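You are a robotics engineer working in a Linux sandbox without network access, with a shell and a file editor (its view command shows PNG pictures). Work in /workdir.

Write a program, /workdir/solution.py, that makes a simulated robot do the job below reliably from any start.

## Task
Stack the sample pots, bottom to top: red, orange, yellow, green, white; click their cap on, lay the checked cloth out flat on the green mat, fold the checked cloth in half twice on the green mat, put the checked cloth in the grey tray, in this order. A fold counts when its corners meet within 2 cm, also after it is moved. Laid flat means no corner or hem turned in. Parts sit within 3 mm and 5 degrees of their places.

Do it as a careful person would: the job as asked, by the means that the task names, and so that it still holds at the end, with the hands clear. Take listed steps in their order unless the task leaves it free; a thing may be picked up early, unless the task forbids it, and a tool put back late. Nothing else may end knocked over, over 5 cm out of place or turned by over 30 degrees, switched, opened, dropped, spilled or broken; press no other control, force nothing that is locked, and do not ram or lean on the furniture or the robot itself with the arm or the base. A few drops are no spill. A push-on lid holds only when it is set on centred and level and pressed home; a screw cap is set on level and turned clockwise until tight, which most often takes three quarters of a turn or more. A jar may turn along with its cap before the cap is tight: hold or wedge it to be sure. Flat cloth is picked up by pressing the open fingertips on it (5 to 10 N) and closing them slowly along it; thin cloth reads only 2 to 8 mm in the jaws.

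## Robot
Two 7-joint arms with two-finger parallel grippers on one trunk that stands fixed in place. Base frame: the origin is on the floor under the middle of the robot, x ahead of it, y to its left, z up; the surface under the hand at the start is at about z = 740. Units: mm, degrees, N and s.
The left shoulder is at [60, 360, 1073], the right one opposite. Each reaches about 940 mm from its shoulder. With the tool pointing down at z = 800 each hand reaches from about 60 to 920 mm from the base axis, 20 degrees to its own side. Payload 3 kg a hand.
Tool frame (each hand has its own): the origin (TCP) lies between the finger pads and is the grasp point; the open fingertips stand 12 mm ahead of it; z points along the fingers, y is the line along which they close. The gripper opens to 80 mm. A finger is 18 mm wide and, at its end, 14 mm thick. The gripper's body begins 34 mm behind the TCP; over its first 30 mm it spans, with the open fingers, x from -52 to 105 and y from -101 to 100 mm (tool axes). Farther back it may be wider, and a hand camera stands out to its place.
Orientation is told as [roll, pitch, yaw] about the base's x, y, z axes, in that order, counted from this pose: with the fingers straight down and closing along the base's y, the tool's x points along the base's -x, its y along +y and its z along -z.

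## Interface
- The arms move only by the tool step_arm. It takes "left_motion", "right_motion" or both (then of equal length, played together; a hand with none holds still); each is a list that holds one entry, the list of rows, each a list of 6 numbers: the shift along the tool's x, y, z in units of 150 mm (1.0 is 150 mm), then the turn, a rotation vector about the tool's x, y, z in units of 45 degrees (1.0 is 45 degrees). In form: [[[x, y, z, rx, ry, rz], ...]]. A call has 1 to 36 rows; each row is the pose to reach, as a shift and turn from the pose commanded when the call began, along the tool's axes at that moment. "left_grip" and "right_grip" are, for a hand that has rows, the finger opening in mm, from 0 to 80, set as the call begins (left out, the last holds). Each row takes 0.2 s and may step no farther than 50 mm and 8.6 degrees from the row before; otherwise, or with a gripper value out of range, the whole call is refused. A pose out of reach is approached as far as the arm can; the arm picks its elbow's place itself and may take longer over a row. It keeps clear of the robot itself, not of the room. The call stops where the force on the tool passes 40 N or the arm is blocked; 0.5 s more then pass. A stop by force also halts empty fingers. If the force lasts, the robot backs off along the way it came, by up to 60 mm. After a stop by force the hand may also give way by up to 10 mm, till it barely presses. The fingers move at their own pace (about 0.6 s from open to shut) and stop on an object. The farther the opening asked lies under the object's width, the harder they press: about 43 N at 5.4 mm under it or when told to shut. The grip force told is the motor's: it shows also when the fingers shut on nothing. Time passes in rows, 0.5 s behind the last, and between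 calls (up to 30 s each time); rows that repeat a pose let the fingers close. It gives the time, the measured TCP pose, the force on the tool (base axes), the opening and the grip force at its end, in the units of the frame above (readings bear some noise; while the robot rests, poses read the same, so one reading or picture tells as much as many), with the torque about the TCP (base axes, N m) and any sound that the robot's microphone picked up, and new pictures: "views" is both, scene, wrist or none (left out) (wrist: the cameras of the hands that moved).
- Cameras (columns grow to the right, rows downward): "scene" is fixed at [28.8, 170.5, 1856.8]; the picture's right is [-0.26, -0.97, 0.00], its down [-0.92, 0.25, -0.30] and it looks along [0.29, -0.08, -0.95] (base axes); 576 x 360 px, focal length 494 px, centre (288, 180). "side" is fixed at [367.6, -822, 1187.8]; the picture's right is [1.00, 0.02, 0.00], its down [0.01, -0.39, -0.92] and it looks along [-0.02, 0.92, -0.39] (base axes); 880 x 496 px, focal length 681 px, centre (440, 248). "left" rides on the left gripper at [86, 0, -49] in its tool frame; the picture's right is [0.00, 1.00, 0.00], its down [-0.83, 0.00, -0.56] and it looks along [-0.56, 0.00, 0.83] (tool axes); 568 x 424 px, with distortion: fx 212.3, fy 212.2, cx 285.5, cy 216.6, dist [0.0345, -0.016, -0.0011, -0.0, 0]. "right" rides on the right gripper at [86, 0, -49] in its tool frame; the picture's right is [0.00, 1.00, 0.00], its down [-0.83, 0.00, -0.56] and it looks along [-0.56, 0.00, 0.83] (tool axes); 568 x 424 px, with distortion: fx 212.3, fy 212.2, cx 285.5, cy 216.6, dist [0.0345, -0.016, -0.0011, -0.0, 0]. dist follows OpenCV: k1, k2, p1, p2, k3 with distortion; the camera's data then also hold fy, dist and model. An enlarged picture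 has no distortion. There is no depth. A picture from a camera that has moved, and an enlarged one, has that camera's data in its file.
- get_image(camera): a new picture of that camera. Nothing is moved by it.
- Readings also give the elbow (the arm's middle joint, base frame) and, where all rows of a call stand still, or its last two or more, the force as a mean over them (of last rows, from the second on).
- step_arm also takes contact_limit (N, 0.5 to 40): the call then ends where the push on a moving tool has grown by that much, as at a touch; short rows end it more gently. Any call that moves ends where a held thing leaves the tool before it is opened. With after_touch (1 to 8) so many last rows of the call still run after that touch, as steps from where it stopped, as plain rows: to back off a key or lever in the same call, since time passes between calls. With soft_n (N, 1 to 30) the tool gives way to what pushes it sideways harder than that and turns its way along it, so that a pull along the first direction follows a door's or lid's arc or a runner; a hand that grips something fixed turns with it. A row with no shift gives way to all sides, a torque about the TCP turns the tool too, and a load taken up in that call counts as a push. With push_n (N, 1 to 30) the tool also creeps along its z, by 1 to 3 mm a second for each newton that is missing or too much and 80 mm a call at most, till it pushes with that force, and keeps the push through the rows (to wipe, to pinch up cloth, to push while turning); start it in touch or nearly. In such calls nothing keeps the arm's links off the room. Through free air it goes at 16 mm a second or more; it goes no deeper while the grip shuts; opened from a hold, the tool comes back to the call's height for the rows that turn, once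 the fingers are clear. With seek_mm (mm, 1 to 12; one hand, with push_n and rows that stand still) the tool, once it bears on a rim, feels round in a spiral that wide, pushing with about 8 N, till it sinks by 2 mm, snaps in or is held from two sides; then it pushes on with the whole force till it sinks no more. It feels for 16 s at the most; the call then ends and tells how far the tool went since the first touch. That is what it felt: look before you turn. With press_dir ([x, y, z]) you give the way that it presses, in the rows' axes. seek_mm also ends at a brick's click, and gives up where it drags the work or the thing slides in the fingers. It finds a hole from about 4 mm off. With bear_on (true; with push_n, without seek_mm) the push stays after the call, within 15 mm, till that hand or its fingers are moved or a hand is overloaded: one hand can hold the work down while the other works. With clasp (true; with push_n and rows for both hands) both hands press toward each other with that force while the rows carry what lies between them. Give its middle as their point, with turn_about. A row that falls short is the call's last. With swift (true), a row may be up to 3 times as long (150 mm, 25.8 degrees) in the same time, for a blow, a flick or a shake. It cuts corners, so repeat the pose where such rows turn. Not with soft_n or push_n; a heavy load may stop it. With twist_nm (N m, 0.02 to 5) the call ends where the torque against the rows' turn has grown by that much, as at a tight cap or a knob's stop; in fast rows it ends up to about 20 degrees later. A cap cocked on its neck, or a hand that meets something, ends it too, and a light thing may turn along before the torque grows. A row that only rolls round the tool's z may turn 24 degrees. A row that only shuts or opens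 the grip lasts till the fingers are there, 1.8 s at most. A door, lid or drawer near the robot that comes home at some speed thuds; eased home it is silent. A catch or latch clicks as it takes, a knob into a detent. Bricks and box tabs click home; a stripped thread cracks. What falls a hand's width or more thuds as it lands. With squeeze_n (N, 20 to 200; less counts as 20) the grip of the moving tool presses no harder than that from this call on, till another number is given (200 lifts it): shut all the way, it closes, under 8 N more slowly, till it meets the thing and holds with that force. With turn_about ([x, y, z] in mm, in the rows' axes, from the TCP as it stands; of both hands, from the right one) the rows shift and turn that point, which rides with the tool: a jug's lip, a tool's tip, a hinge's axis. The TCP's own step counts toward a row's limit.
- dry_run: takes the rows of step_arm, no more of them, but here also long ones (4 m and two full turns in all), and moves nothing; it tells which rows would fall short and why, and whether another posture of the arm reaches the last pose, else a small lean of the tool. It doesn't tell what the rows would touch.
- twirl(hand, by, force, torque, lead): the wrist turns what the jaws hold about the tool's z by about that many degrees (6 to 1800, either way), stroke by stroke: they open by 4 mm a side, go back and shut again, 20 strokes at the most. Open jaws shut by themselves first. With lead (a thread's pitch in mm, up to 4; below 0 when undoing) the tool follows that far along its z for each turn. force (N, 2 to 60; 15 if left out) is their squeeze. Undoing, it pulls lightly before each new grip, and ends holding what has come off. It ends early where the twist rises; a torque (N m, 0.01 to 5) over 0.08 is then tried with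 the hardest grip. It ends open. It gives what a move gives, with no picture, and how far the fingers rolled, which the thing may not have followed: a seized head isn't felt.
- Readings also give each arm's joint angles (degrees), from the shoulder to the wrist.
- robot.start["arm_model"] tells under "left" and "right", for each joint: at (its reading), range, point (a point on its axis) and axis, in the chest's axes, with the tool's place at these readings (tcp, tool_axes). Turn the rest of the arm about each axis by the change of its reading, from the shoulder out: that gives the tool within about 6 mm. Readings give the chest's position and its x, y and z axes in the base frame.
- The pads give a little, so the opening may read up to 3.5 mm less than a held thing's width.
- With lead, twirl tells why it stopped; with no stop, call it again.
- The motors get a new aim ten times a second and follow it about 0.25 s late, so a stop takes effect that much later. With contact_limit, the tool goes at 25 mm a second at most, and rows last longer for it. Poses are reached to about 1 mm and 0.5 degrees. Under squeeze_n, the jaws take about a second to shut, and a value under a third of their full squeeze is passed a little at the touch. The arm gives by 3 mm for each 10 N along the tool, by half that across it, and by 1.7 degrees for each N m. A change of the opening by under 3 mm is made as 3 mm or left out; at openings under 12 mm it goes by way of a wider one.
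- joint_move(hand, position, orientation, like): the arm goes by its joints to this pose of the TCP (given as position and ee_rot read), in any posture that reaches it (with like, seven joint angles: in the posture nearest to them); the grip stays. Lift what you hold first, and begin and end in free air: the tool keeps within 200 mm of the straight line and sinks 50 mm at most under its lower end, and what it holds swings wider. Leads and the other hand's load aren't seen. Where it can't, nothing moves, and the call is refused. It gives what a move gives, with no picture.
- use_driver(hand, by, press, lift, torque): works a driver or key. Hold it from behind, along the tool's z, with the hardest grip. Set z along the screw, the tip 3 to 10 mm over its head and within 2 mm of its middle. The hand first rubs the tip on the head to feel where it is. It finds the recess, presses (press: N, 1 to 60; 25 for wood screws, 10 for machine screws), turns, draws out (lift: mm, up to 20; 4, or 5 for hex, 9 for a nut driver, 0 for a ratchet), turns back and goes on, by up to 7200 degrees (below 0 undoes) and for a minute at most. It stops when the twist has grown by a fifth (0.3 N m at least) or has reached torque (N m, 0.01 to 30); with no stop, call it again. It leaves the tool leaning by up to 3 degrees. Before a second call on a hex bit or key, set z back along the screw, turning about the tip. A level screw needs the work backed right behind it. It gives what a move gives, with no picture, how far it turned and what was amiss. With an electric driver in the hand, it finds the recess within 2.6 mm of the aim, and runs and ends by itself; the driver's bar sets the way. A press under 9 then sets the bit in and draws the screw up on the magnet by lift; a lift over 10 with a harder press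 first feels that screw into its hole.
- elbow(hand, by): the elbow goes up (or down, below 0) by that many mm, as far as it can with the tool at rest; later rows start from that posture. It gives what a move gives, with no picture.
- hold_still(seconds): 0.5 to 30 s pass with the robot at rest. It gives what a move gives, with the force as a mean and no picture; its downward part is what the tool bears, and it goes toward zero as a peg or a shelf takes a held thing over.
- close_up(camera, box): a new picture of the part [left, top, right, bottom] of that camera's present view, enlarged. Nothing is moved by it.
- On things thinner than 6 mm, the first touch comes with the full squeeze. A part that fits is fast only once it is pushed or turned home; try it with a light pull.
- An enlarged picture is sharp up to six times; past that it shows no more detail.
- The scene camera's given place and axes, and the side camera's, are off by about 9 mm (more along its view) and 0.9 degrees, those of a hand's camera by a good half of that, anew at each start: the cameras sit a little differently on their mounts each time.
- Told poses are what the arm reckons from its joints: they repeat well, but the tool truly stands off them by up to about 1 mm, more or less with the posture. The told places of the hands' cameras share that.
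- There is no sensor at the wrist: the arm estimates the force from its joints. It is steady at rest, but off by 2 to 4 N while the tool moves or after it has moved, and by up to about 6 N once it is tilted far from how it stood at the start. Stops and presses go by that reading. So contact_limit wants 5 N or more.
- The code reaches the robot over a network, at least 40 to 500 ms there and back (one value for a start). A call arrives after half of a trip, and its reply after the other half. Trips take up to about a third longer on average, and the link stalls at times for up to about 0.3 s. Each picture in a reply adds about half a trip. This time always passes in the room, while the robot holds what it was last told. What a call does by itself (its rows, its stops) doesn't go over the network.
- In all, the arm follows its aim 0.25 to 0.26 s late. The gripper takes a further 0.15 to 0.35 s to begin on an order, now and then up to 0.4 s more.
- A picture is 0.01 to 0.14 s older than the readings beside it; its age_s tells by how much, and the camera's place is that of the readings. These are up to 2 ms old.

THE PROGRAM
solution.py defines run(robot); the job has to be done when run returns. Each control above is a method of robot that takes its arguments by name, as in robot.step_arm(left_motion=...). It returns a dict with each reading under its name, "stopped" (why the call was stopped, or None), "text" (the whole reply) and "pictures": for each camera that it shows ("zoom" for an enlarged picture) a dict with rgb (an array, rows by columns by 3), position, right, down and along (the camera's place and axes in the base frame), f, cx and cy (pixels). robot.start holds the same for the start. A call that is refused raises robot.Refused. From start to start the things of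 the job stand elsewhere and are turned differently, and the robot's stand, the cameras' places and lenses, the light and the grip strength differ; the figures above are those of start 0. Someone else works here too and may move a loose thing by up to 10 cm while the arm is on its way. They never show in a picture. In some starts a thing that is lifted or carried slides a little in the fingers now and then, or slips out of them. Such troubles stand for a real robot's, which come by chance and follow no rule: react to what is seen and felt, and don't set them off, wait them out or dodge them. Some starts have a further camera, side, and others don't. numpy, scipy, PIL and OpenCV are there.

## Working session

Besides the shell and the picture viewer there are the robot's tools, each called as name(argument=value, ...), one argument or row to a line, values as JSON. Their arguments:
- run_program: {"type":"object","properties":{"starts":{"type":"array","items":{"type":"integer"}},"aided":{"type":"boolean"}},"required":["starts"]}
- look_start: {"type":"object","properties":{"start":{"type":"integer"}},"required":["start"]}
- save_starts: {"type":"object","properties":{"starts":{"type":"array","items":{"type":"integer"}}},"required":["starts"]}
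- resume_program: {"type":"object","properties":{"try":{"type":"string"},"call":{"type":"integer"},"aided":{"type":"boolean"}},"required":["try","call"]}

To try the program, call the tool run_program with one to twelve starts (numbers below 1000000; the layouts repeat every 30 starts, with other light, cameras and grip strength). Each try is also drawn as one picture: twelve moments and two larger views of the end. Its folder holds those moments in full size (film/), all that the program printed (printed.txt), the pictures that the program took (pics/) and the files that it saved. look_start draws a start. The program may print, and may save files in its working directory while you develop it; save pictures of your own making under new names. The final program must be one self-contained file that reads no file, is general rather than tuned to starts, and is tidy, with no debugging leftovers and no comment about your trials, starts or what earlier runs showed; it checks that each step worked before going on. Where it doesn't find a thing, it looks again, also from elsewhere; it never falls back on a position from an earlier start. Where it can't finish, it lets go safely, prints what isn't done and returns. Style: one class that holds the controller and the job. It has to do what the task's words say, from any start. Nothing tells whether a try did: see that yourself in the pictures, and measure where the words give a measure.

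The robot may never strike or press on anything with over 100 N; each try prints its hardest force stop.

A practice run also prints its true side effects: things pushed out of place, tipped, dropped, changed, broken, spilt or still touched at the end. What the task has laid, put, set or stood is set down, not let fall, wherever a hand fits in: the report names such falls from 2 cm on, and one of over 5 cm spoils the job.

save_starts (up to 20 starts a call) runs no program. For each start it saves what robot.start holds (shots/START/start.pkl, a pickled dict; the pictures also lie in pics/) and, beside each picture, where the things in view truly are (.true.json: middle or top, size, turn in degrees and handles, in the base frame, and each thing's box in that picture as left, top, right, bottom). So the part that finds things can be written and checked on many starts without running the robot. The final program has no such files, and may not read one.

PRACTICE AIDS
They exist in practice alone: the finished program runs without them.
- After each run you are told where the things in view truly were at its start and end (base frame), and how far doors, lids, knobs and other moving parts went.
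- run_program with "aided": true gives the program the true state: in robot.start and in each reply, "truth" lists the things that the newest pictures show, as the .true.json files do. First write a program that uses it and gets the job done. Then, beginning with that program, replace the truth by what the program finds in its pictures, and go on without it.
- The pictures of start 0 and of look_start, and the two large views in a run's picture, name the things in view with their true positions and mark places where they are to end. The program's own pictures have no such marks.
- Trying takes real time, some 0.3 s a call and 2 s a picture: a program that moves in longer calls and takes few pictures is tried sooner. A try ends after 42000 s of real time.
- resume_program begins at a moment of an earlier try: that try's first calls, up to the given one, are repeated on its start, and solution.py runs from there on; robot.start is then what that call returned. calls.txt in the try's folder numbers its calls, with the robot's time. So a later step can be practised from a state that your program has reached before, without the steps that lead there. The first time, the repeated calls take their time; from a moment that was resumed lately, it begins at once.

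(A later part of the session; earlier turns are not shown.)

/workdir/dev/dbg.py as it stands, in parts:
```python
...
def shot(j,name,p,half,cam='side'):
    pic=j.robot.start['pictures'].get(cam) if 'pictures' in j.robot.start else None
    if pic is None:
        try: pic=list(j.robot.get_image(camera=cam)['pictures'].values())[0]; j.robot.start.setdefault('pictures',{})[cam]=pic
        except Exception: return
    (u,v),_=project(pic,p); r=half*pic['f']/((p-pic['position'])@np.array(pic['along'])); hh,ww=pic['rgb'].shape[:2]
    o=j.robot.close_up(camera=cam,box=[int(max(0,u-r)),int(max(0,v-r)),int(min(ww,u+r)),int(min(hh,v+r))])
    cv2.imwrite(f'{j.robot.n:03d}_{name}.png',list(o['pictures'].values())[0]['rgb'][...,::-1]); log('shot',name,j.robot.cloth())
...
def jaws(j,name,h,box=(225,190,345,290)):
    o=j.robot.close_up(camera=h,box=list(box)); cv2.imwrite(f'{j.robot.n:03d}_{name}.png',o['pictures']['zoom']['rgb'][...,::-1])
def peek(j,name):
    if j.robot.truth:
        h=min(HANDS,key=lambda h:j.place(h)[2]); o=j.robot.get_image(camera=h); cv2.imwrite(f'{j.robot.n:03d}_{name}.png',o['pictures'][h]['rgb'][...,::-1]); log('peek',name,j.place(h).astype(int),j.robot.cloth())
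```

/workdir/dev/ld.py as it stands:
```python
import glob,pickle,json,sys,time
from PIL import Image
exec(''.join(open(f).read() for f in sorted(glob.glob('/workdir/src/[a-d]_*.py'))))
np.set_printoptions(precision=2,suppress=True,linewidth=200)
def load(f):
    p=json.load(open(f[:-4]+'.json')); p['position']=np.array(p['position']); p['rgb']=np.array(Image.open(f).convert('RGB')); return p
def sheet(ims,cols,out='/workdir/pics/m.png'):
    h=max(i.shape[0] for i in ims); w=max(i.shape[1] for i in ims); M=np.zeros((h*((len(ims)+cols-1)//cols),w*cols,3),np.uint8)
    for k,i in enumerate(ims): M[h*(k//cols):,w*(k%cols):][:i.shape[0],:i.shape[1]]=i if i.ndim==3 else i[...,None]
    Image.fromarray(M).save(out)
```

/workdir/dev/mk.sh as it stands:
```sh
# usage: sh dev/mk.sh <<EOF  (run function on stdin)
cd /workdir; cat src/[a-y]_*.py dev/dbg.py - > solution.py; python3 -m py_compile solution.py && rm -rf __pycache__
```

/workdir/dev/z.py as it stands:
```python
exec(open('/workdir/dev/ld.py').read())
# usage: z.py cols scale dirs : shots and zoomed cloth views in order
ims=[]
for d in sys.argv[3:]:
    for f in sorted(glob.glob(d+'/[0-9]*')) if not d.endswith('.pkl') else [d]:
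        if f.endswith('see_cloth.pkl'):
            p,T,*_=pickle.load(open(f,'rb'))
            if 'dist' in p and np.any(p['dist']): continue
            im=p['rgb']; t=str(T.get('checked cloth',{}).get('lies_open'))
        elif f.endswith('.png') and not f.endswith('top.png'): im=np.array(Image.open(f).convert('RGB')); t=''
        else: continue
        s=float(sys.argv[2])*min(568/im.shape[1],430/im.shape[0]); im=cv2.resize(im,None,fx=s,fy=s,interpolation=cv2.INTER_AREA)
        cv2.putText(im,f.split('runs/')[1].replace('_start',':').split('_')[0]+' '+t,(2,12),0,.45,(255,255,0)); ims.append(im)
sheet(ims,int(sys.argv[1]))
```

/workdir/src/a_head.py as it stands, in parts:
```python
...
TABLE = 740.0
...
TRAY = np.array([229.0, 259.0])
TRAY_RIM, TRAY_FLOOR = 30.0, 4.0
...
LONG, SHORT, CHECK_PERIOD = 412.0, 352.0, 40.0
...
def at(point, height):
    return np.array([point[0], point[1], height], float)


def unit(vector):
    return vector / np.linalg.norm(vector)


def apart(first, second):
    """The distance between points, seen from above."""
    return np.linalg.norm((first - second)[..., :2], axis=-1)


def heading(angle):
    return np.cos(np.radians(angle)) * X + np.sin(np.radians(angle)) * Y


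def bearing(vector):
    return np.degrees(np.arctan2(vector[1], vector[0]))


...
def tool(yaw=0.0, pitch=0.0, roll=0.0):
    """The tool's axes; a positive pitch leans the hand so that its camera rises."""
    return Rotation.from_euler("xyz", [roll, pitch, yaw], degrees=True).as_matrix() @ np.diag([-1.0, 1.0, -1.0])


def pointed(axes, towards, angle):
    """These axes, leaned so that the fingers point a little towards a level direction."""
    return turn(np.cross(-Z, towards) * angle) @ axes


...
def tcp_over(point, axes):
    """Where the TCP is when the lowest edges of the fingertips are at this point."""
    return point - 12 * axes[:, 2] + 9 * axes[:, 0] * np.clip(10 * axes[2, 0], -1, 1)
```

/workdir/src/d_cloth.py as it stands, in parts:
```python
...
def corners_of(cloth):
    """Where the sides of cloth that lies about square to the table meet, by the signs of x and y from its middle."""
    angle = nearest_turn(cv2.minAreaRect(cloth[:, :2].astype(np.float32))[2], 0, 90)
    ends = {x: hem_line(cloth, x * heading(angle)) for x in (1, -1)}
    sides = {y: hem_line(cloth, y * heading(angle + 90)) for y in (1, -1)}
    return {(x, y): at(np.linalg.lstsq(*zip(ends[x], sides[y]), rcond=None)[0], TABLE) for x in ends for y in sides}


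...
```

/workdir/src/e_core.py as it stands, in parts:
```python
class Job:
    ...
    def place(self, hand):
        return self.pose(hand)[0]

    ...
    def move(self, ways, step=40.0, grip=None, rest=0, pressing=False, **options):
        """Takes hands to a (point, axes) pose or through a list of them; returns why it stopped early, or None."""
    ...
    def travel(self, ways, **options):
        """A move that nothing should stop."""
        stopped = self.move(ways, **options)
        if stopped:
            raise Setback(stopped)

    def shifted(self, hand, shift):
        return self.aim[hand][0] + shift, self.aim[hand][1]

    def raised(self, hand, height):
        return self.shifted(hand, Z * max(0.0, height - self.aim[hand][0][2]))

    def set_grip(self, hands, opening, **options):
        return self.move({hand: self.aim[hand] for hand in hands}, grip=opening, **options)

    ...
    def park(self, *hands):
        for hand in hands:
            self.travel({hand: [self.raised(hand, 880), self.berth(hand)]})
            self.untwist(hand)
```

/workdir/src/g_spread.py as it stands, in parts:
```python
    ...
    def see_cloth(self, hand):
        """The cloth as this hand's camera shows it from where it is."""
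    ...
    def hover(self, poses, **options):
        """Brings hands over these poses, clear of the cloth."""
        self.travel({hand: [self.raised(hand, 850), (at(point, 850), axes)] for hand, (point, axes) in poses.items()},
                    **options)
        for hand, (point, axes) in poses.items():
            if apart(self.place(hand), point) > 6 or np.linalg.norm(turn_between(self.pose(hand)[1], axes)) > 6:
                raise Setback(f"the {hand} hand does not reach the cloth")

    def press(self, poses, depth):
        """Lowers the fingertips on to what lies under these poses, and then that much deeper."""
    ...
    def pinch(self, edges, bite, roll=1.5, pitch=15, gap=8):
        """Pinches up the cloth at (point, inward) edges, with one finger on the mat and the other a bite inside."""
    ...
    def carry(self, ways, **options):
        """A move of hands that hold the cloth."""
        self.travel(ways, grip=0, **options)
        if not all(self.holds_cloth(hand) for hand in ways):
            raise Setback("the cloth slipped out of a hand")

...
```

resume_program(
  try="041_start8",
  call=224,
  aided=true,
)

```text
start 8: the program ran to its end; ended at 480 s after 29 calls; force stops 0; side effects: none; picture: runs/042_start8/film.png
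truly, at the start (base frame, mm): red sample pot middle [397.0, 17.0, 760.0], turned -23.0 degrees; orange sample pot middle [322.0, -185.0, 760.0], turned -80.0 degrees; yellow sample pot middle [404.0, -174.0, 760.0], turned 61.0 degrees; green sample pot middle [391.0, -77.0, 760.0], turned -114.0 degrees; white sample pot middle [302.0, 39.0, 760.0], turned -103.0 degrees; black pot cap middle [299.0, -55.0, 748.0], turned -153.0 degrees; checked cloth middle [486.0, 278.0, 764.0], its own corners [[459.0, 250.0, 741.0], [525.0, 181.0, 741.0], [432.0, 258.0, 772.0], [423.0, 429.0, 741.0]], 17% lying open; green mat top [498.0, 345.0, 740.0], turned -90.0 degrees; grey tray top [573.0, -95.0, 744.0], turned -90.0 degrees; grey tray middle [573.0, -95.0, 755.0], turned -90.0 degrees
truly, at the end (base frame, mm): red sample pot middle [397.0, 17.0, 760.0], turned -23.0 degrees; orange sample pot middle [322.0, -185.0, 760.0], turned -80.0 degrees; yellow sample pot middle [404.0, -174.0, 760.0], turned 61.0 degrees; green sample pot middle [391.0, -77.0, 760.0], turned -114.0 degrees; white sample pot middle [302.0, 39.0, 760.0], turned -103.0 degrees; black pot cap middle [299.0, -55.0, 748.0], turned -153.0 degrees; checked cloth middle [571.0, -85.0, 749.0], its own corners [[484.0, 13.0, 755.0], [482.0, -1.0, 753.0], [490.0, 18.0, 745.0], [492.0, 16.0, 747.0]], 25% lying open; green mat top [498.0, 345.0, 740.0], turned -90.0 degrees; grey tray top [573.0, -95.0, 744.0], turned -90.0 degrees; grey tray middle [573.0, -95.0, 755.0], turned -90.0 degrees; yellow t-shirt middle [391.0, 795.0, 770.0], its own corners (two of the hem, then the upper outer ends) [[314.0, 816.0, 742.0], [380.0, 766.0, 744.0], [379.0, 709.0, 741.0], [336.0, 884.0, 741.0]], the middle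 of its top edge [490.0, 770.0, 749.0], 17% lying open
```

```bash
cd /workdir && grep -E "^(cloth|peek|END|shot)" $(dev/L)/log.txt; python3 dev/z.py 6 0.55 $(dev/L); cat $(dev/L)/log.txt | cut -c1-170
```

```text
cloth 0.269 [214 211 180 186] [4, 3, 3] [[480, 287, 749], [484, 284, 751], [485, 287, 741], [488, 288, 742]] 0.27 top762 d[3, 5, 9, 10, 10, 10]
peek up [571 124 832] [[482, 228, 750], [485, 218, 750], [486, 228, 741], [489, 229, 743]] 0.17 top845 d[3, 9, 9, 10, 13, 13]
peek over [572 -94 813] [[482, 17, 755], [480, 2, 753], [488, 23, 745], [490, 20, 747]] 0.19 top826 d[4, 11, 13, 15, 21, 23]
peek in [ 572 -134  763] [[485, 11, 755], [483, -3, 753], [491, 17, 745], [492, 14, 747]] 0.23 top783 d[3, 11, 13, 14, 20, 22]
peek off [ 571 -134  878] [[484, 13, 755], [482, -1, 753], [490, 18, 745], [492, 16, 747]] 0.25 top772 d[3, 11, 12, 14, 20, 22]
shot end [[484, 13, 755], [482, -1, 753], [490, 18, 745], [492, 16, 747]] 0.25 top772 d[3, 11, 12, 14, 20, 22]
cloth 0.269 [214 211 180 186] [4, 3, 3] [[480, 287, 749], [484, 284, 751], [485, 287, 741], [488, 288, 742]] 0.27 top762 d[3, 5, 9, 10, 10, 10]
#3 445.6 park<put_in_tray l[ 496.2  594.3 1050.5] [ 0.3  0.2 -0.1] F-0.1 o68.4 g0 j3=-10 
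#4 449.4 hover<pinch r[571.9 123.1 851.1] [0.  0.2 0.7] F-1.0 o53.6 g0 j3=-9 
edge right 1.9999999999999971
#6 451.9 press<pinch r[571.6 125.5 765.4] [0.  0.2 0.7] F-1.5 o53.6 g0 j3=-9 
#7 454.5 press<pinch r[571.9 125.4 756.3] [-0.1  0.2  0.7] F-0.3 o53.6 g0 j3=-9 stopped in row 10 (right hand): 
#8 455.8 press<pinch r[571.8 125.7 755.6] [ 0.  -0.4  0.6] F5.7 o53.6 g1 j3=-9 
#9 457.0 pinch<put_in_tray r[572.  125.4 755.6] [-0.1 -0.5  0.6] F6.7 o47.9 g1 j3=-9 
#10 458.1 pinch<put_in_tray r[572.5 125.2 755.8] [ 0.1 -0.3  0.6] F6.3 o42.9 g1 j3=-9 
#11 459.4 pinch<put_in_tray r[572.5 125.6 755.8] [ 0.  -0.6  0.5] F6.5 o37.2 g1 j3=-9 
#12 460.5 pinch<put_in_tray r[572.8 125.1 755.9] [ 0.3 -0.4  0.5] F7.1 o32.7 g2 j3=-9 
#13 461.5 pinch<put_in_tray r[572.5 125.7 755.8] [ 0.  -0.3  0.5] F6.7 o28.1 g2 j3=-9 
#14 462.8 pinch<put_in_tray r[572.7 126.  756.3] [ 0.2 -0.4  0.5] F7.2 o22.8 g2 j3=-9 
#15 463.8 pinch<put_in_tray r[572.7 125.7 756.1] [ 0.2 -0.4  0.5] F6.0 o18.2 g1 j3=-9 
#16 464.9 pinch<put_in_tray r[572.8 125.9 756.1] [ 0.3 -0.6  0.6] F6.3 o13.7 g6 j3=-9 
#17 465.9 pinch<put_in_tray r[572.7 126.  756.2] [ 0.  -0.3  0.7] F6.5 o8.4 g44 j3=-9 
#18 468.0 carry<put_in_tray r[571.4 124.5 832. ] [-0.2 -0.2  0.7] F-1.7 o7.6 g40 j3=-10 
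peek up [571 124 832] [[482, 228, 750], [485, 218, 750], [486, 228, 741], [489, 229, 743]] 0.17 top845 d[3, 9, 9, 10, 13, 13]
#20 471.3 carry<put_in_tray r[572.5 -94.  813.5] [-0.2 -0.1  0. ] F-1.0 o7.6 g40 j3=-11 
peek over [572 -94 813] [[482, 17, 755], [480, 2, 753], [488, 23, 745], [490, 20, 747]] 0.19 top826 d[4, 11, 13, 15, 21, 23]
#22 473.6 carry<put_in_tray r[ 572.9 -134.4  763.5] [ 0.1 -0.4  0.1] F1.2 o7.2 g40 j3=-10 
peek in [ 572 -134  763] [[485, 11, 755], [483, -3, 753], [491, 17, 745], [492, 14, 747]] 0.23 top783 d[3, 11, 13, 14, 20, 22]
#24 475.2 put_in_tray<run r[ 572.6 -134.8  762.9] [ 0.  -0.3  0.1] F-1.0 o59.7 g0 j3=-10 
#25 477.4 put_in_tray<run r[ 571.8 -134.7  878.7] [-0.1 -0.3  0.1] F-2.8 o59.7 g0 j3=-15 
peek off [ 571 -134  878] [[484, 13, 755], [482, -1, 753], [490, 18, 745], [492, 16, 747]] 0.25 top772 d[3, 11, 12, 14, 20, 22]
#27 479.5 park<run r[ 474.8 -136.8 1048.1] [-0.1 -0.5  0.2] F-0.5 o59.7 g0 j3=-13 
shot end [[484, 13, 755], [482, -1, 753], [490, 18, 745], [492, 16, 747]] 0.25 top772 d[3, 11, 12, 14, 20, 22]
```

View /workdir/pics/m.png

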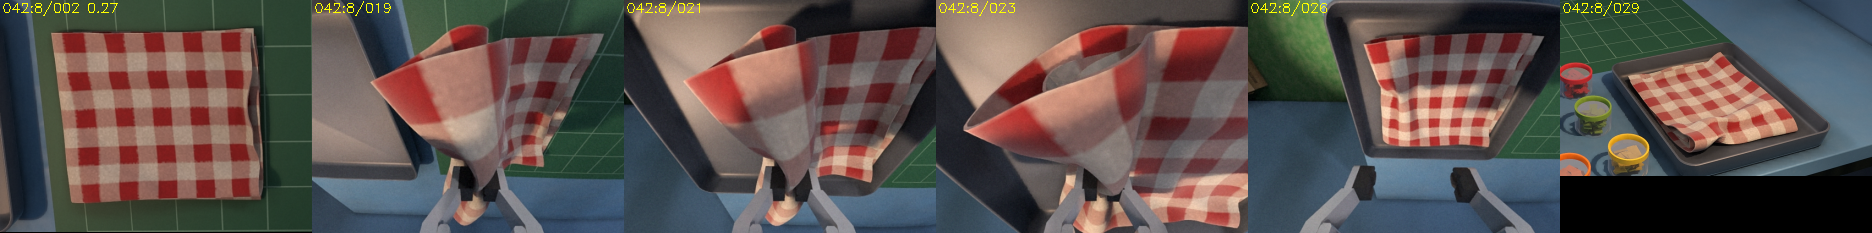

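```bash
cd /workdir && ls -d runs/04* runs/039* ; grep -E "carry<(turn_over|put_in_tray)" runs/041_start8/log.txt | cut -c1-200; grep -E "^(cloth|peek|END|shot)" runs/041_start8/log.txt | tail -22; cat dev/res.py; cat src/c_pots.py src/f_pots.py
```

```text
runs/039_start0
runs/040_start8
runs/041_start8
runs/042_start8
#32 299.8 carry<turn_over l[411.8 459.6 808.8] [ 1.7 14.8 90.6] F1.2 o2.7 g28 j3=-10 r[412.6 111.2 807.9] [ -1.6  15.  -85.8] F-0.6 o2.3 g28 j3=-1 
#35 302.0 carry<turn_over l[379.2 460.  758.9] [ 1.6 14.8 90.6] F2.6 o2.7 g28 j3=-5 r[384.  111.3 758.2] [ -1.6  15.1 -85.8] F-0.1 o2.3 g27 j3=4 
#76 388.8 carry<turn_over l[544.4 463.2 811.8] [ 2.7 -0.1  0.2] F0.5 o4.6 g45 j3=-1 
#78 391.0 carry<turn_over l[544.2 498.4 762. ] [ 2.7 -0.1  0.2] F0.6 o4.6 g45 j3=-2 
#118 465.6 carry<put_in_tray r[572.4  91.3 829.5] [3.  0.1 0.9] F-1.1 o2.7 g45 j3=-10 
#120 468.9 carry<put_in_tray r[ 571.1 -127.6  813.1] [-0.1  0.1  0.1] F-0.8 o2.7 g45 j3=-13 
#122 471.3 carry<put_in_tray r[ 571.4 -166.8  767.1] [0.1 0.  0. ] F7.2 o2.7 g45 j3=-12 
cloth 0.99 [413 418 349 343] [7, 6, 6] [[713, 124, 744], [362, 120, 743], [362, 531, 741], [712, 516, 746]] 0.98 top751 d[350, 351, 392, 411, 528, 537]
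cloth 1.01 [412 418 355 354] [7, 7, 5] [[694, 85, 744], [341, 79, 742], [340, 489, 742], [688, 481, 749]] 0.99 top749 d[348, 353, 396, 410, 531, 537]
peek down [384 111 758] [[388, 80, 748], [357, 76, 746], [349, 489, 742], [390, 473, 755]] 0.51 top760 d[31, 45, 393, 398, 410, 413]
peek off [351 111 878] [[353, 83, 747], [357, 76, 743], [348, 488, 741], [353, 484, 750]] 0.51 top756 d[9, 11, 401, 405, 408, 412]
cloth 0.521 [424 418 180 180] [9, 4, 4] [[353, 83, 747], [357, 76, 743], [348, 488, 741], [353, 484, 750]] 0.51 top756 d[9, 11, 401, 405, 408, 412]
cloth 0.519 [426 410 181 181] [6, 5, 3] [[461, 138, 748], [464, 131, 743], [461, 535, 741], [466, 531, 750]] 0.5 top756 d[9, 11, 393, 397, 400, 404]
cloth 0.519 [425 410 181 180] [5, 5, 3] [[460, 138, 747], [464, 131, 743], [461, 536, 742], [465, 534, 753]] 0.5 top757 d[9, 11, 396, 398, 403, 405]
peek down [544 498 762] [[465, 473, 767], [480, 461, 766], [463, 528, 741], [466, 527, 747]] 0.26 top767 d[6, 19, 57, 60, 70, 73]
peek off [543 535 880] [[458, 528, 751], [462, 526, 753], [463, 528, 741], [466, 528, 743]] 0.26 top761 d[3, 4, 10, 11, 11, 12]
cloth 0.268 [215 211 181 183] [3, 3, 2] [[458, 528, 751], [462, 526, 753], [463, 528, 741], [466, 528, 743]] 0.26 top761 d[3, 4, 10, 11, 11, 12]
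cloth 0.268 [215 211 180 183] [3, 2, 2] [[458, 528, 749], [462, 527, 751], [463, 528, 741], [466, 529, 742]] 0.26 top761 d[3, 4, 9, 10, 10, 10]
cloth 0.269 [213 211 180 186] [4, 4, 3] [[480, 287, 749], [484, 284, 751], [485, 287, 741], [488, 288, 742]] 0.27 top762 d[3, 5, 9, 10, 10, 10]
peek up [572  91 829] [[473, 233, 750], [473, 224, 750], [480, 245, 741], [482, 246, 744]] 0.21 top839 d[3, 9, 16, 16, 23, 24]
peek over [ 571 -127  813] [[464, 15, 757], [464, 8, 756], [475, 31, 766], [479, 29, 768]] 0.22 top822 d[4, 7, 21, 23, 27, 28]
peek in [ 571 -166  767] [[466, -1, 749], [467, -9, 751], [478, 24, 745], [480, 21, 753]] 0.25 top791 d[8, 8, 26, 28, 32, 35]
END [[466, -1, 750], [467, -8, 751], [478, 24, 745], [480, 21, 752]] 0.26 top770 d[7, 7, 26, 28, 31, 34]
shot end [[466, -1, 750], [467, -8, 751], [478, 24, 745], [480, 21, 752]] 0.26 top770 d[7, 7, 26, 28, 31, 34]
exec(open('/workdir/dev/ld.py').read())
# prints the first lines of run() for resuming a try
d=sys.argv[1]; f=sorted(glob.glob(d+'/*see_cloth.pkl'))[0]; p,T,mat,pose=pickle.load(open(f,'rb'))
out={}
for f in sorted(glob.glob(d+'/*.pkl')):
    if 'get_bear' in f: continue
    p,T,mat,pose=pickle.load(open(f,'rb'))
    h=min(HANDS,key=lambda h:np.linalg.norm(pose[h][0]-p['position']))
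    if h in out: continue
    for g in glob.glob(d+f'/pics/*{h}.png'):
        q=json.load(open(g[:-4]+'.json'))
        if np.linalg.norm(q['position']-p['position'])<25 and np.array_equal(np.array(Image.open(g).convert('RGB')),p['rgb']):
            A=axes_of(q); out[h]=np.r_[(p['position']-q['position'])@A,turn_between(A,axes_of(p))].round(3).tolist(); break
print(f"def run(robot):\n    j=Job(Spy(robot)); j.mat=np.array({mat.round(1).tolist()}); j.mount={{h:np.array(v) for h,v in {out}.items()}}")
# Pots and cap

def looks_of(picture, top):
    """How red and how blue the rim round a top is, and 1 if its middle is black, else 0."""
    round_it = np.array([heading(angle) for angle in range(0, 360, 6)])
    middle, rim, beside = np.log(colours_at(picture, top + np.array([12, 24.3, 34])[:, None, None] * round_it)[0] + 6.0)
    red, _, blue = np.median(rim - rim[:, [1]], axis=0)
    return np.array([red, blue, np.median(middle.max(1)) < np.percentile(beside[:, 1], 70) - 0.15])


def find_rims(picture, middle, reach):
    """The round tops of a pot's size on the level of the middle, the clearest first."""
    grid = level_grid(middle, np.add(reach, POT_RADIUS + 4))
    rgb, seen = colours_at(picture, grid)
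    offset = np.arange(-30, 31)[None, :] + 1j * np.arange(-30, 31)[:, None]
    ring = np.exp(2j * np.angle(offset) - (np.abs(offset) - POT_RADIUS) ** 2)
    match = match_edges(edge_field(rgb, 0.8, 0.03) * seen, ring)
    peaks = (match > 0.62) & (match == ndimage.maximum_filter(match, 61))
    return list(grid[peaks][np.argsort(-match[peaks])])


def find_parts(picture, middle, reach):
    """The top and the looks of each pot, and of the cap, that stands on the level of the middle."""
    for height in (POT_HEIGHT, CAP_HEIGHT):
        for top in find_rims(picture, middle + height * Z, reach):
            looks = looks_of(picture, top)
            if looks[2] == (height == CAP_HEIGHT):
                yield top, looks


def name_parts(parts, names):
    """Gives these names to the parts whose looks suit them best when all are taken together."""
    if not parts:
        return {}
    misfit = np.array([[np.linalg.norm(looks - PARTS[name]) for _, looks in parts] for name in names])
    return {names[row]: parts[col][0] for row, col in zip(*optimize.linear_sum_assignment(np.minimum(misfit, 0.5) ** 2))
            if misfit[row, col] < 0.5}


def fit_rim(picture, name, top, reach):
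    """The shift of a top, within this reach, at which the visible edges of its rim fit the picture best."""
    out = np.array([heading(angle) for angle in range(0, 360, 8)])
    facing = (out @ (picture["position"] - top) > POT_RADIUS)[:, None]
    if name == "cap":
        points = POT_RADIUS * out - np.where(facing, 11, 3) * Z
    else:
        points = np.r_[POT_RADIUS * out - 8 * facing * Z, 22.5 * out - 6 * ~facing * Z]
    points = top + np.stack([points, points + 0.01 * np.cross(Z, points)])
    field = edge_field(picture["rgb"], 1.2, 0.02)
    scale = picture["f"] / np.linalg.norm(picture["position"] - top)
    best, spans = np.zeros(3), np.array(reach, float)
    for _ in range(6):
        smooth = ndimage.gaussian_filter(field, max(1.0, scale * spans[0] / 8))
        steps = np.meshgrid(*(np.linspace(-span, span, 7) if span else [0] for span in spans))
        tries = best + np.stack(steps, -1).reshape(-1, 3)
        pixels = project(picture, points[:, None] + tries[:, None])[0]
        found = ndimage.map_coordinates(smooth, [pixels[0, ..., 1], pixels[0, ..., 0]], order=1)
        clearness = -(found * np.exp(-2j * np.angle((pixels[1] - pixels[0]) @ [1, 1j]))).real.mean(1)
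        best, spans = tries[clearness.argmax()], spans / 2
    return best


    # The pots

    def survey(self, *offsets):
        """Brings the right hand's camera over one place after the other, given from the mat, and yields them."""
        for offset in offsets:
            middle = self.mat + at(offset, 0)
            self.travel({"right": [self.raised("right", 990), (middle + [60, -20, 300], tool(0, 28))]}, grip=80)
            self.untwist("right")
            yield middle

    def locate_tray(self):
        for middle in self.survey((100, -420), (30, -380), (130, -330)):
            self.tray = find_tray(self.picture("right"), middle)
            if self.tray:
                return
        raise GiveUp("the grey tray was not found")

    def locate_parts(self, names):
        """The tops of the parts that are still loose; the first of the names has to be among them."""
        parts = []
        for middle in self.survey((-80, -400), (100, -440), (-100, -200), (-160, -470)):
            for top, looks in find_parts(self.picture("right", [130, 20, 440, 250]), middle, (200, 260)):
                known = [other for other, _ in parts] + self.stack[:1]
                if all(np.linalg.norm((top - other)[:2]) > 45 for other in known):
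                    parts.append((top + TRAY_FLOOR * Z * (outside(top, *self.tray) < 0), looks))
            tops = name_parts(parts, names)
            if len(tops) == len(names):
                return tops
        raise Setback("not all loose pots were found")

    def room_round(self, points, tops):
        """How far these points are from the tray's rim and from the pots with these tops."""
        return min([np.abs(outside(points, *self.tray) + 3).min() - 3]
                   + [np.linalg.norm((points - top)[..., :2], axis=-1).min() - POT_RADIUS for top in tops])

    def sight(self, name, top, axes):
        """Measures a top from close by, always from the same place beside it so that errors cancel.

        Returns its place on the expected level, and how much higher it seems to be.
        """
        self.travel({"right": (top - 50 * axes[:, 0] + 70 * Z, axes)})
        picture = self.picture("right", [175, 60, 395, 225])
        rims = find_rims(picture, top, (12, 12))
        if not rims or np.linalg.norm(rims[0] - top) > 12:
            raise Setback(f"the {name} part is not where it was")
        return (rims[0] + fit_rim(picture, name, rims[0], (3, 3, 0)), fit_rim(picture, name, rims[0], (4, 4, 8))[2])

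    def take_part(self, name, top, axes):
        """Grips a part by its rim and lifts it clear of the others; returns where the TCP is from its top."""
        self.travel({"right": [(top + 45 * Z, axes), (top + 18 * Z, axes)]}, step=25, grip=64, squeeze_n=50)
        self.travel({"right": (top + (1.0 if name == "cap" else -8.0) * Z, axes)}, step=4, contact_limit=8)
        hold = self.place("right") - top
        self.set_grip(["right"], 0, rest=3)
        if abs(self.opening("right") - 2 * POT_RADIUS + 1) > 3:
            raise Setback(f"the {name} part is not in the jaws")
        self.travel({"right": self.shifted("right", 52 * Z)}, step=15)
        return hold - (hold @ axes[:, 1]) * axes[:, 1]

    def lower_part(self, seat, axes):
        """Lowers the held part until it bears; returns how far above its seat the TCP then is."""
        self.travel({"right": [(at(seat, self.aim["right"][0][2]), axes), (seat + 18 * Z, axes)]}, step=20)
        aim = at(self.aim["right"][0] + seat - self.place("right"), seat[2])
        stopped = self.move({"right": [(aim + 12 * Z, axes), (aim - 8 * Z, axes)]}, step=1.5, contact_limit=6)
        if not stopped or self.opening("right") < 40:
            raise Setback("the part did not come to bear")
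        return self.place("right")[2] - seat[2]

    def release_part(self):
        self.set_grip(["right"], 66, rest=2)
        self.move({"right": self.shifted("right", 50 * Z)}, step=20)

    def carry_part(self, point, axes):
        """Carries the held part level and low, and changes its height only beside the stack."""
        here = self.aim["right"][0]
        beside = max(here, point, key=lambda end: end[0]) - 110 * X
        self.travel({"right": [(at(beside, here[2]), axes), (at(beside, point[2]), axes), (point, axes)]}, step=30)

    def click_cap(self):
        """Presses down on the cap; tells whether it was heard to snap in."""
        before = self.aim["right"]
        for force in (24, 33):
            self.move({"right": self.shifted("right", -25 * Z)}, step=1, contact_limit=force, pressing=True)
            heard = self.state["text"].partition("heard")[2]
            self.move({"right": before}, step=5)
            if "snap" in heard or "click" in heard:
                return True
        return False

    def add_part(self, names):
        """Puts the first of the loose parts on the stack, which is built behind the tray, out of the cloth's way."""
        name, stack_axes = names[0], tool(-50)
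        height = CAP_HEIGHT if name == "cap" else POT_HEIGHT
        others = self.locate_parts(names)
        home = others.pop(name)
        fingers = np.array([(x, y, 0) for x in (-9, 9) for y in (-50, -33, 33, 50)])
        home_axes = max((tool(yaw) for yaw in sorted(range(-75, 91, 15), key=abs)),
                        key=lambda axes: min(10, self.room_round(home + fingers @ axes.T, others.values())))
        home = self.sight(name, home, home_axes)[0]
        if self.stack:
            goal = self.stack[-1] + (height - NESTING) * Z
        else:
            sites = [self.mat + [x, y, POT_HEIGHT] for y in (-510, -400) for x in (255, 280)]
            goal = max(sites, key=lambda site: min(55, self.room_round(site, others.values())))
        hold = self.take_part(name, home, home_axes)
        self.carry_part(goal + 45 * Z, stack_axes)
        if self.stack:
            self.stack[-1] = self.sight("topmost", self.stack[-1], stack_axes)[0]
            goal = at(self.stack[-1] + np.clip(self.stack[0] - self.stack[-1], -0.3, 0.3), goal[2])
        short = self.lower_part(goal + hold, stack_axes)
        log('short', short, hold)
        if short < (4.5 if name == "cap" else 2.5) or not self.stack:
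            clicked = name != "cap" or self.click_cap()
            self.release_part()
            top, rise = self.sight(name, goal, stack_axes)
            log('placed', name, top - goal, rise, clicked)
            if not self.stack or (clicked and np.linalg.norm(top - goal) < 2.5 and abs(rise) < 4):
                self.stack.append(top)
                return
            hold = self.take_part(name, top, stack_axes)
        self.travel({"right": self.raised("right", goal[2] + 30)}, step=15)
        rest = at(self.tray[0], TABLE + TRAY_FLOOR + height)
        self.carry_part(rest + 50 * Z, stack_axes)
        self.lower_part(rest + hold, stack_axes)
        raise Setback(f"the {name} part did not settle in its seat")

    def stack_pots(self):
        self.locate_tray()
        names = list(PARTS)
        for index in range(len(names)):
            for _ in range(10):
                try:
                    self.add_part(names[index:])
                    break
                except Setback as reason:
                    log('SETBACK', reason)
                    self.release_part()
            else:
                raise GiveUp(f"the {names[index]} part could not be stacked")
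```

```bash
cd /workdir && cat > dev/r_h.py <<'EOF'
    self=j; j.tray=(np.array([573,j.mat[1]-439,770.]),0,TRAY); cloth=j.see_cloth('left')
    middle, angle, _ = self.tray
    corners = corners_of(cloth)
    edge, opposite = (corners[-1, y] + j.share*(corners[1, y] - corners[-1, y]) for y in (1, -1))
    inward = unit(opposite - edge)
    self.travel({"right": (self.mat+[-20,-760,310], tool())})
    self.pinch({"left": (edge, inward)}, self.bite, roll=self.roll, pitch=0, gap=self.gap)
    hang = apart(edge, opposite) - self.bite
    here, axes = self.aim["left"]
    self.carry({"left": [(here + hang * ((1 - np.cos(a)) * inward + np.sin(a) * Z), axes) for a in np.radians([25, 50, 75])]}, step=15)
    peek(self, 'up')
    self.carry({"left": self.shifted("left", 60 * Z + 30 * inward)}, step=15)
    shot(j,'hang',j.place('left')-80*Z,160)
    back = heading(angle + 90)
    foot = at(middle - (apart(edge, opposite) / 2 + j.lead) * back + (j.share-0.5)*183*heading(angle), TABLE + TRAY_FLOOR + 20)
    self.carry({"left": (at(foot, self.aim['left'][0][2]), tool(angle))}, step=20)
    shot(j,'over',j.place('left')-80*Z,160)
    arc=[(foot + j.lead*np.cos(a)*back + hang * (np.cos(a) * back + np.sin(a) * Z), tool(angle)) for a in np.radians([85, 70, 50, 25, 0])]
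    self.carry({"left": arc[:3]}, step=12)
    shot(j,'half',j.tray[0]+30*Z,160)
    self.carry({"left": arc[3:]}, step=12)
    peek(self, 'in')
    self.set_grip(["left"], 60)
    self.move({"left": self.raised("left", 880)}, step=15)
    peek(j,'off'); j.park('left'); shot(j,'end',j.tray[0],130)
EOF
(cat dev/h8.txt; echo "    j.bite,j.gap,j.roll,j.share,j.lead=66,-12,0,0.5,10"; cat dev/r_h.py) | sh dev/mk.sh
```

```text
(no output)
```

resume_program(
  try="041_start8",
  call=224,
  aided=true,
)

```text
start 8: the program ran to its end; ended at 491 s after 33 calls; force stops 0; side effects: none; picture: runs/043_start8/film.png
truly, at the start (base frame, mm): red sample pot middle [397.0, 17.0, 760.0], turned -23.0 degrees; orange sample pot middle [322.0, -185.0, 760.0], turned -80.0 degrees; yellow sample pot middle [404.0, -174.0, 760.0], turned 61.0 degrees; green sample pot middle [391.0, -77.0, 760.0], turned -114.0 degrees; white sample pot middle [302.0, 39.0, 760.0], turned -103.0 degrees; black pot cap middle [299.0, -55.0, 748.0], turned -153.0 degrees; checked cloth middle [486.0, 278.0, 764.0], its own corners [[459.0, 250.0, 741.0], [525.0, 181.0, 741.0], [432.0, 258.0, 772.0], [423.0, 429.0, 741.0]], 17% lying open; green mat top [498.0, 345.0, 740.0], turned -90.0 degrees; grey tray top [573.0, -95.0, 744.0], turned -90.0 degrees; grey tray middle [573.0, -95.0, 755.0], turned -90.0 degrees
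truly, at the end (base frame, mm): red sample pot middle [397.0, 17.0, 760.0], turned -23.0 degrees; orange sample pot middle [322.0, -185.0, 760.0], turned -80.0 degrees; yellow sample pot middle [404.0, -174.0, 760.0], turned 61.0 degrees; green sample pot middle [391.0, -77.0, 760.0], turned -114.0 degrees; white sample pot middle [302.0, 39.0, 760.0], turned -103.0 degrees; black pot cap middle [299.0, -55.0, 748.0], turned -153.0 degrees; checked cloth middle [582.0, -129.0, 754.0], its own corners [[490.0, -34.0, 745.0], [489.0, -39.0, 746.0], [532.0, -153.0, 746.0], [507.0, -67.0, 745.0]], 22% lying open; green mat top [498.0, 345.0, 740.0], turned -90.0 degrees; grey tray top [573.0, -95.0, 744.0], turned -90.0 degrees; yellow t-shirt middle [391.0, 795.0, 770.0], its own corners (two of the hem, then the upper outer ends) [[314.0, 816.0, 742.0], [380.0, 766.0, 744.0], [379.0, 709.0, 741.0], [336.0, 884.0, 741.0]], the middle of its top edge [490.0, 770.0, 749.0], 17% lying open
```

```bash
cd /workdir && grep -E "^(cloth|peek|END|shot)|carry<" $(dev/L)/log.txt | cut -c1-170; python3 dev/z.py 4 0.7 $(dev/L)
```

```text
cloth 0.268 [213 211 180 185] [4, 4, 3] [[480, 287, 749], [484, 284, 751], [485, 287, 741], [488, 288, 742]] 0.27 top762 d[3, 5, 9, 10, 10, 10]
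#18 468.4 carry<run l[571.4 145.3 894.7] [-0.1 -0.2  0.5] F-1.4 o4.9 g45 j3=13 
peek up [571 145 894] [[500, 179, 853], [511, 179, 864], [491, 293, 754], [502, 169, 849]] 0.16 top903 d[10, 15, 20, 151, 156, 159]
#20 470.3 carry<run l[571.6 115.2 954.6] [-0.1 -0.2  0.5] F-0.6 o4.9 g45 j3=15 
shot hang [[497, 148, 915], [510, 147, 925], [533, 191, 741], [501, 136, 910]] 0.11 top963 d[13, 16, 20, 180, 182, 190]
#23 475.0 carry<run l[ 572.1 -210.8  955.2] [-0.1 -0.4  0.1] F0.8 o4.9 g45 j3=16 
shot over [[498, -175, 919], [510, -177, 928], [557, -149, 747], [502, -186, 911]] 0.11 top963 d[14, 15, 20, 176, 183, 189]
#25 478.5 carry<run l[ 573.  -110.4  876. ] [0.1 0.  0.1] F1.5 o4.9 g45 j3=17 
shot half [[502, -69, 843], [512, -72, 850], [536, -141, 746], [504, -82, 834]] 0.16 top885 d[12, 15, 20, 110, 125, 127]
#27 481.8 carry<run l[573.3 -54.6 764.7] [ 0.  -0.1  0.1] F2.9 o4.9 g45 j3=13 
peek in [573 -54 764] [[499, -15, 745], [502, -20, 750], [536, -141, 746], [509, -53, 749]] 0.22 top778 d[7, 33, 39, 92, 125, 131]
peek off [572 -54 879] [[490, -34, 745], [489, -39, 746], [532, -153, 746], [507, -67, 745]] 0.22 top774 d[5, 33, 37, 89, 121, 126]
shot end [[490, -34, 745], [489, -39, 746], [532, -153, 746], [507, -67, 745]] 0.22 top774 d[5, 33, 37, 89, 121, 126]
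```

View /workdir/pics/m.png

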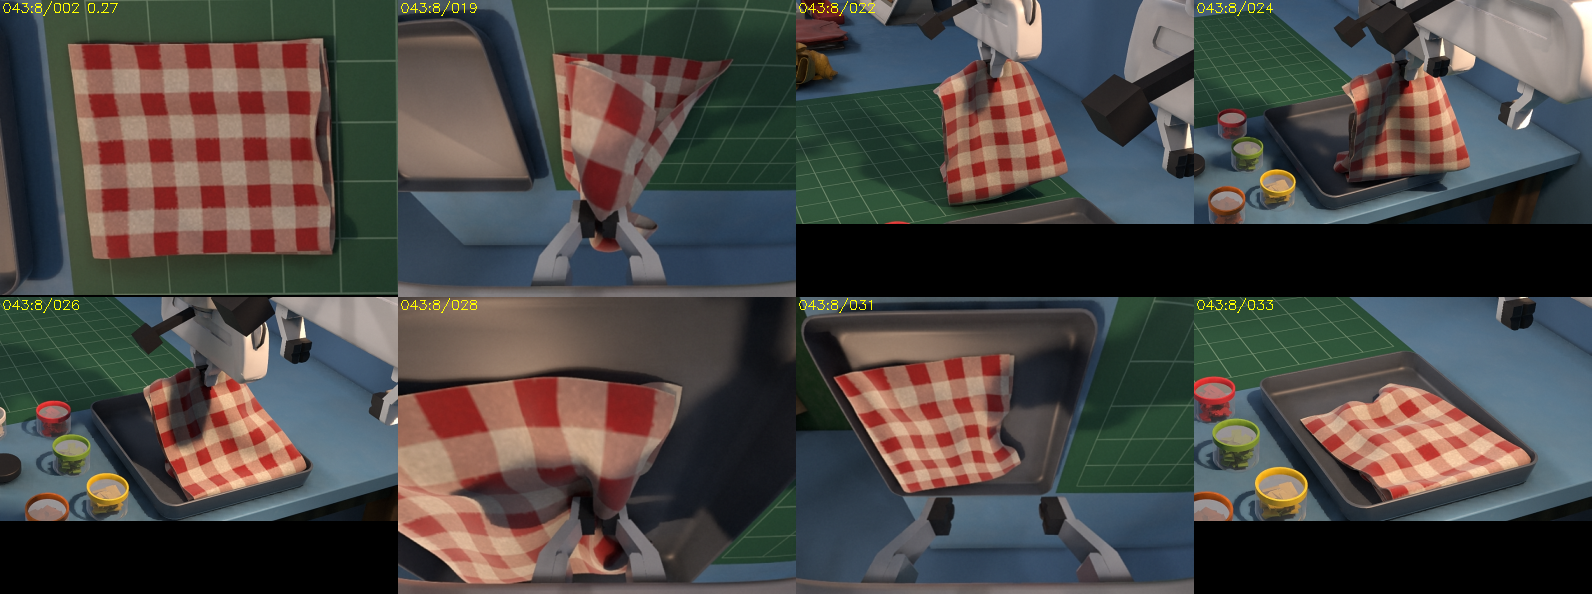

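```bash
cd /workdir && cat > dev/r_p.py <<'EOF'
    self=j; j.tray=(np.array([573,j.mat[1]-439,770.]),0,TRAY); cloth=j.see_cloth('left')
    middle, angle, _ = self.tray
    corners = corners_of(cloth)
    edge, opposite = (corners[-1, y] + j.share*(corners[1, y] - corners[-1, y]) for y in (-1, 1))
    inward = unit(opposite - edge)
    self.park("left")
    axes=tool(bearing(inward))
    poses={"right":(tcp_over(edge+j.bite*inward,axes),axes)}
    self.hover(poses,grip=j.width,squeeze_n=200)
    pressed=self.press(poses,3)
    for opening in (*np.arange(j.width - 5, 11, -5), 0):
        self.move(pressed, grip=opening, pressing=True)
    peek(self,'shut')
    back = heading(angle + 90); axes=tool(angle+90)
    end = at(middle - (LONG / 4 + 8 - self.bite) * back+ (j.share-0.5)*183*heading(angle), TABLE + TRAY_FLOOR + 20)
    self.carry({"right": [self.shifted("right", 15 * Y + 50 * Z), self.shifted("right", 80 * Z)]}, step=15)
    peek(self, 'up')
    shot(j,'up',j.place('right')-30*Z+60*Y,140)
    self.carry({"right": [(end + 125 * back + 75 * Z, axes), (end + 40 * back + 50 * Z, axes)]}, step=20)
    shot(j,'over',j.tray[0],140)
    self.carry({"right": (end, axes)}, step=10)
    peek(self, 'in')
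    pressed=self.press({"right":(end-8*Z,axes)},j.depth)
    for opening in np.arange(15, j.width+1, 7):
        self.move(pressed, grip=opening, pressing=True)
    peek(self, 'open')
    self.move({"right": self.raised("right", 880)}, step=15)
    peek(j,'off'); j.park('right'); shot(j,'end',j.tray[0],130)
EOF
(cat dev/h8.txt; echo "    j.bite,j.width,j.share,j.depth=16,50,0.5,1"; cat dev/r_p.py) | sh dev/mk.sh
```

```text
(no output)
```

resume_program(
  try="041_start8",
  call=224,
  aided=true,
)

```text
start 8: the program ran to its end; ended at 492 s after 38 calls; force stops 0; side effects: none; picture: runs/044_start8/film.png
truly, at the start (base frame, mm): red sample pot middle [397.0, 17.0, 760.0], turned -23.0 degrees; orange sample pot middle [322.0, -185.0, 760.0], turned -80.0 degrees; yellow sample pot middle [404.0, -174.0, 760.0], turned 61.0 degrees; green sample pot middle [391.0, -77.0, 760.0], turned -114.0 degrees; white sample pot middle [302.0, 39.0, 760.0], turned -103.0 degrees; black pot cap middle [299.0, -55.0, 748.0], turned -153.0 degrees; checked cloth middle [486.0, 278.0, 764.0], its own corners [[459.0, 250.0, 741.0], [525.0, 181.0, 741.0], [432.0, 258.0, 772.0], [423.0, 429.0, 741.0]], 17% lying open; green mat top [498.0, 345.0, 740.0], turned -90.0 degrees; grey tray top [573.0, -95.0, 744.0], turned -90.0 degrees; grey tray middle [573.0, -95.0, 755.0], turned -90.0 degrees
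truly, at the end (base frame, mm): red sample pot middle [397.0, 17.0, 760.0], turned -23.0 degrees; orange sample pot middle [322.0, -185.0, 760.0], turned -80.0 degrees; yellow sample pot middle [404.0, -174.0, 760.0], turned 61.0 degrees; green sample pot middle [391.0, -77.0, 760.0], turned -114.0 degrees; white sample pot middle [302.0, 39.0, 760.0], turned -103.0 degrees; black pot cap middle [299.0, -55.0, 748.0], turned -153.0 degrees; checked cloth middle [566.0, -97.0, 750.0], its own corners [[479.0, 8.0, 753.0], [478.0, -22.0, 752.0], [481.0, -1.0, 745.0], [485.0, 6.0, 746.0]], 25% lying open; green mat top [498.0, 345.0, 740.0], turned -90.0 degrees; grey tray top [573.0, -95.0, 744.0], turned -90.0 degrees; grey tray middle [573.0, -95.0, 755.0], turned -90.0 degrees; yellow t-shirt middle [391.0, 795.0, 770.0], its own corners (two of the hem, then the upper outer ends) [[314.0, 816.0, 742.0], [380.0, 766.0, 744.0], [379.0, 709.0, 741.0], [336.0, 884.0, 741.0]], the middle of its top edge [490.0, 770.0, 749.0], 17% lying open
```

```bash
cd /workdir && grep -E "^(cloth|peek|END|shot)|carry<|press<" $(dev/L)/log.txt | cut -c1-170; python3 dev/z.py 5 0.6 $(dev/L)
```

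```text
cloth 0.268 [213 211 180 185] [4, 4, 3] [[480, 287, 749], [484, 284, 751], [485, 287, 741], [488, 288, 742]] 0.27 top762 d[3, 5, 9, 10, 10, 10]
#5 451.3 press<run r[571.8  95.1 765.5] [ 0.  -0.1 90.7] F-0.2 o49.8 g0 j3=-4 
#6 453.9 press<run r[572.2  94.5 757.2] [-0.1 -0.1 90.7] F1.3 o49.8 g0 j3=-3 stopped in row 10 (right hand): 
#7 455.2 press<run r[572.4  95.2 756.5] [-0.2  0.1 90.7] F6.9 o49.8 g0 j3=-4 
peek shut [572  94 756] [[477, 281, 750], [479, 265, 750], [481, 278, 741], [484, 281, 742]] 0.24 top767 d[4, 10, 10, 15, 16, 18]
#17 467.2 carry<run r[572.6  94.7 832.7] [ 0.1  0.2 90.8] F-0.6 o1.9 g45 j3=-3 
peek up [572  94 832] [[478, 250, 750], [481, 226, 749], [482, 248, 741], [485, 251, 743]] 0.21 top834 d[4, 9, 10, 23, 24, 26]
shot up [[478, 250, 750], [481, 226, 749], [482, 248, 741], [485, 251, 743]] 0.21 top834 d[4, 9, 10, 23, 24, 26]
#21 471.3 carry<run r[ 572.2 -149.4  813.8] [ 0.1  0.2 89.9] F-0.3 o1.9 g45 j3=-6 
shot over [[484, 30, 766], [483, 4, 752], [486, 26, 745], [490, 30, 761]] 0.23 top815 d[7, 16, 21, 23, 28, 29]
#23 473.6 carry<run r[ 572.5 -190.   764.7] [ 0.1  0.2 89.9] F-0.9 o1.9 g45 j3=-6 
peek in [ 572 -190  764] [[480, 7, 754], [480, -24, 751], [482, -1, 745], [486, 5, 747]] 0.24 top774 d[7, 9, 12, 23, 29, 31]
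#25 474.7 press<run r[ 572.2 -189.9  769.7] [ 0.2  0.2 89.9] F-1.5 o1.9 g45 j3=-6 
#26 477.1 press<run r[ 573.3 -189.6  760.5] [ 0.1  0.2 89.8] F1.5 o1.9 g45 j3=-5 stopped in row 9 (right hand): 
#27 478.0 press<run r[ 572.6 -190.3  760.3] [-0.2 -0.2 90.3] F2.4 o1.9 g45 j3=-5 
peek open [ 572 -190  759] [[479, 8, 753], [478, -22, 752], [481, -1, 745], [485, 6, 746]] 0.25 top771 d[8, 9, 12, 22, 29, 30]
peek off [ 572 -190  879] [[479, 8, 753], [478, -22, 752], [481, -1, 745], [485, 6, 746]] 0.25 top770 d[8, 9, 12, 22, 29, 30]
shot end [[479, 8, 753], [478, -22, 752], [481, -1, 745], [485, 6, 746]] 0.25 top770 d[8, 9, 12, 22, 29, 30]
```

View /workdir/pics/m.png

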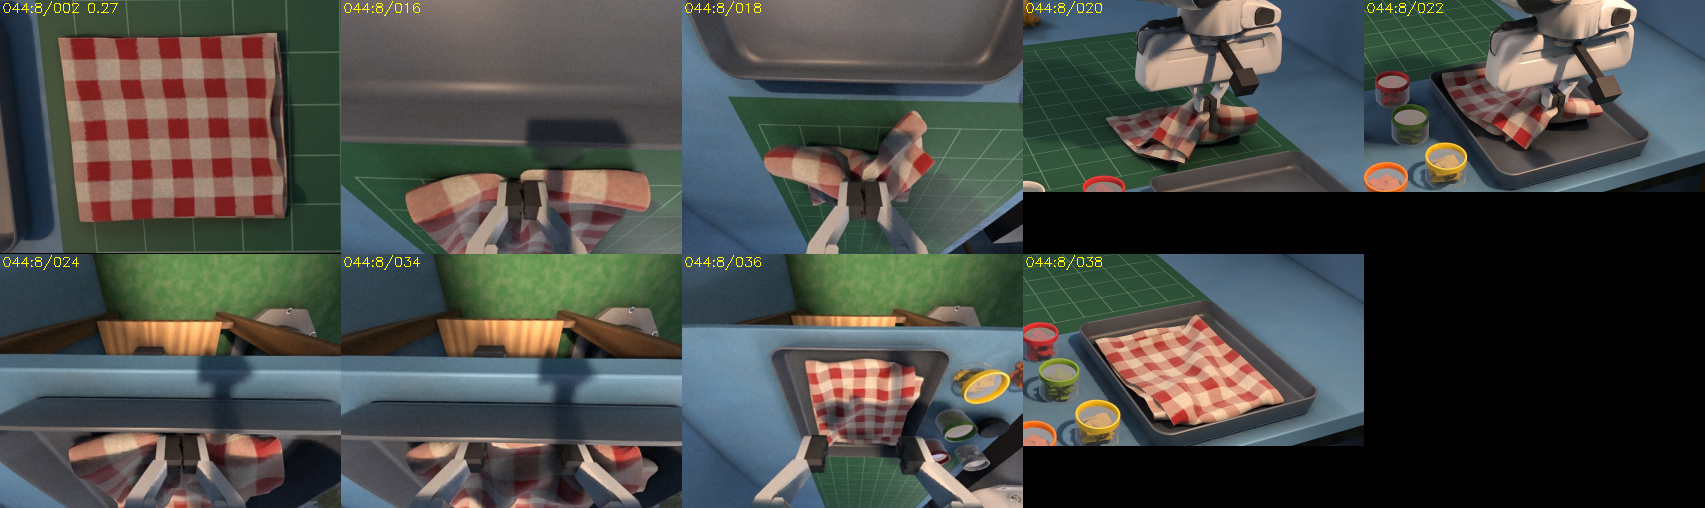

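```bash
cd /workdir && cat > dev/r_q.py <<'EOF'
    self=j; j.tray=(np.array([573,j.mat[1]-439,770.]),0,TRAY); cloth=j.see_cloth('left')
    middle, angle, _ = self.tray
    corners = corners_of(cloth)
    edge, opposite = (corners[-1, y] + j.share*(corners[1, y] - corners[-1, y]) for y in (-1, 1))
    inward = unit(opposite - edge)
    self.park("left")
    axes=pointed(tool(bearing(inward)-90),inward,j.roll)
    poses={"right":(tcp_over(edge+(j.bite-j.gap)/2*inward,axes),axes)}
    width=j.bite+j.gap
    self.hover(poses,grip=width,squeeze_n=200)
    point=self.press(poses,j.depth)['right'][0]
    for k,opening in enumerate((*np.arange(width - j.stride, 11, -j.stride), 0)):
        self.move({"right":(point+j.follow*(width-max(opening,6))*inward,axes)}, grip=opening, pressing=True)
        if k%3==1: jaws(j,'j','right',(205,170,365,290))
    peek(self,'shut')
    back = heading(angle + 90); axes=tool(angle)
    end = at(middle - (LONG / 4 + 8 - self.bite) * back+ (j.share-0.5)*183*heading(angle), TABLE + TRAY_FLOOR + 20)
    self.carry({"right": [self.shifted("right", 15 * Y + 50 * Z), self.shifted("right", 80 * Z)]}, step=15)
    peek(self, 'up')
    self.carry({"right": [(end + 125 * back + 75 * Z, axes), (end + 40 * back + 50 * Z, axes)]}, step=20)
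    self.carry({"right": (end, axes)}, step=10)
    peek(self, 'in')
    self.set_grip(["right"], 40)
    self.move({"right": self.raised("right", 880)}, step=15)
    peek(j,'off'); j.park('right'); shot(j,'end',j.tray[0],130)
EOF
(cat dev/h8.txt; echo "    j.bite,j.gap,j.roll,j.share,j.depth,j.follow,j.stride=40,6,2,0.5,3,0.55,4"; cat dev/r_q.py) | sh dev/mk.sh
```

```text
(no output)
```

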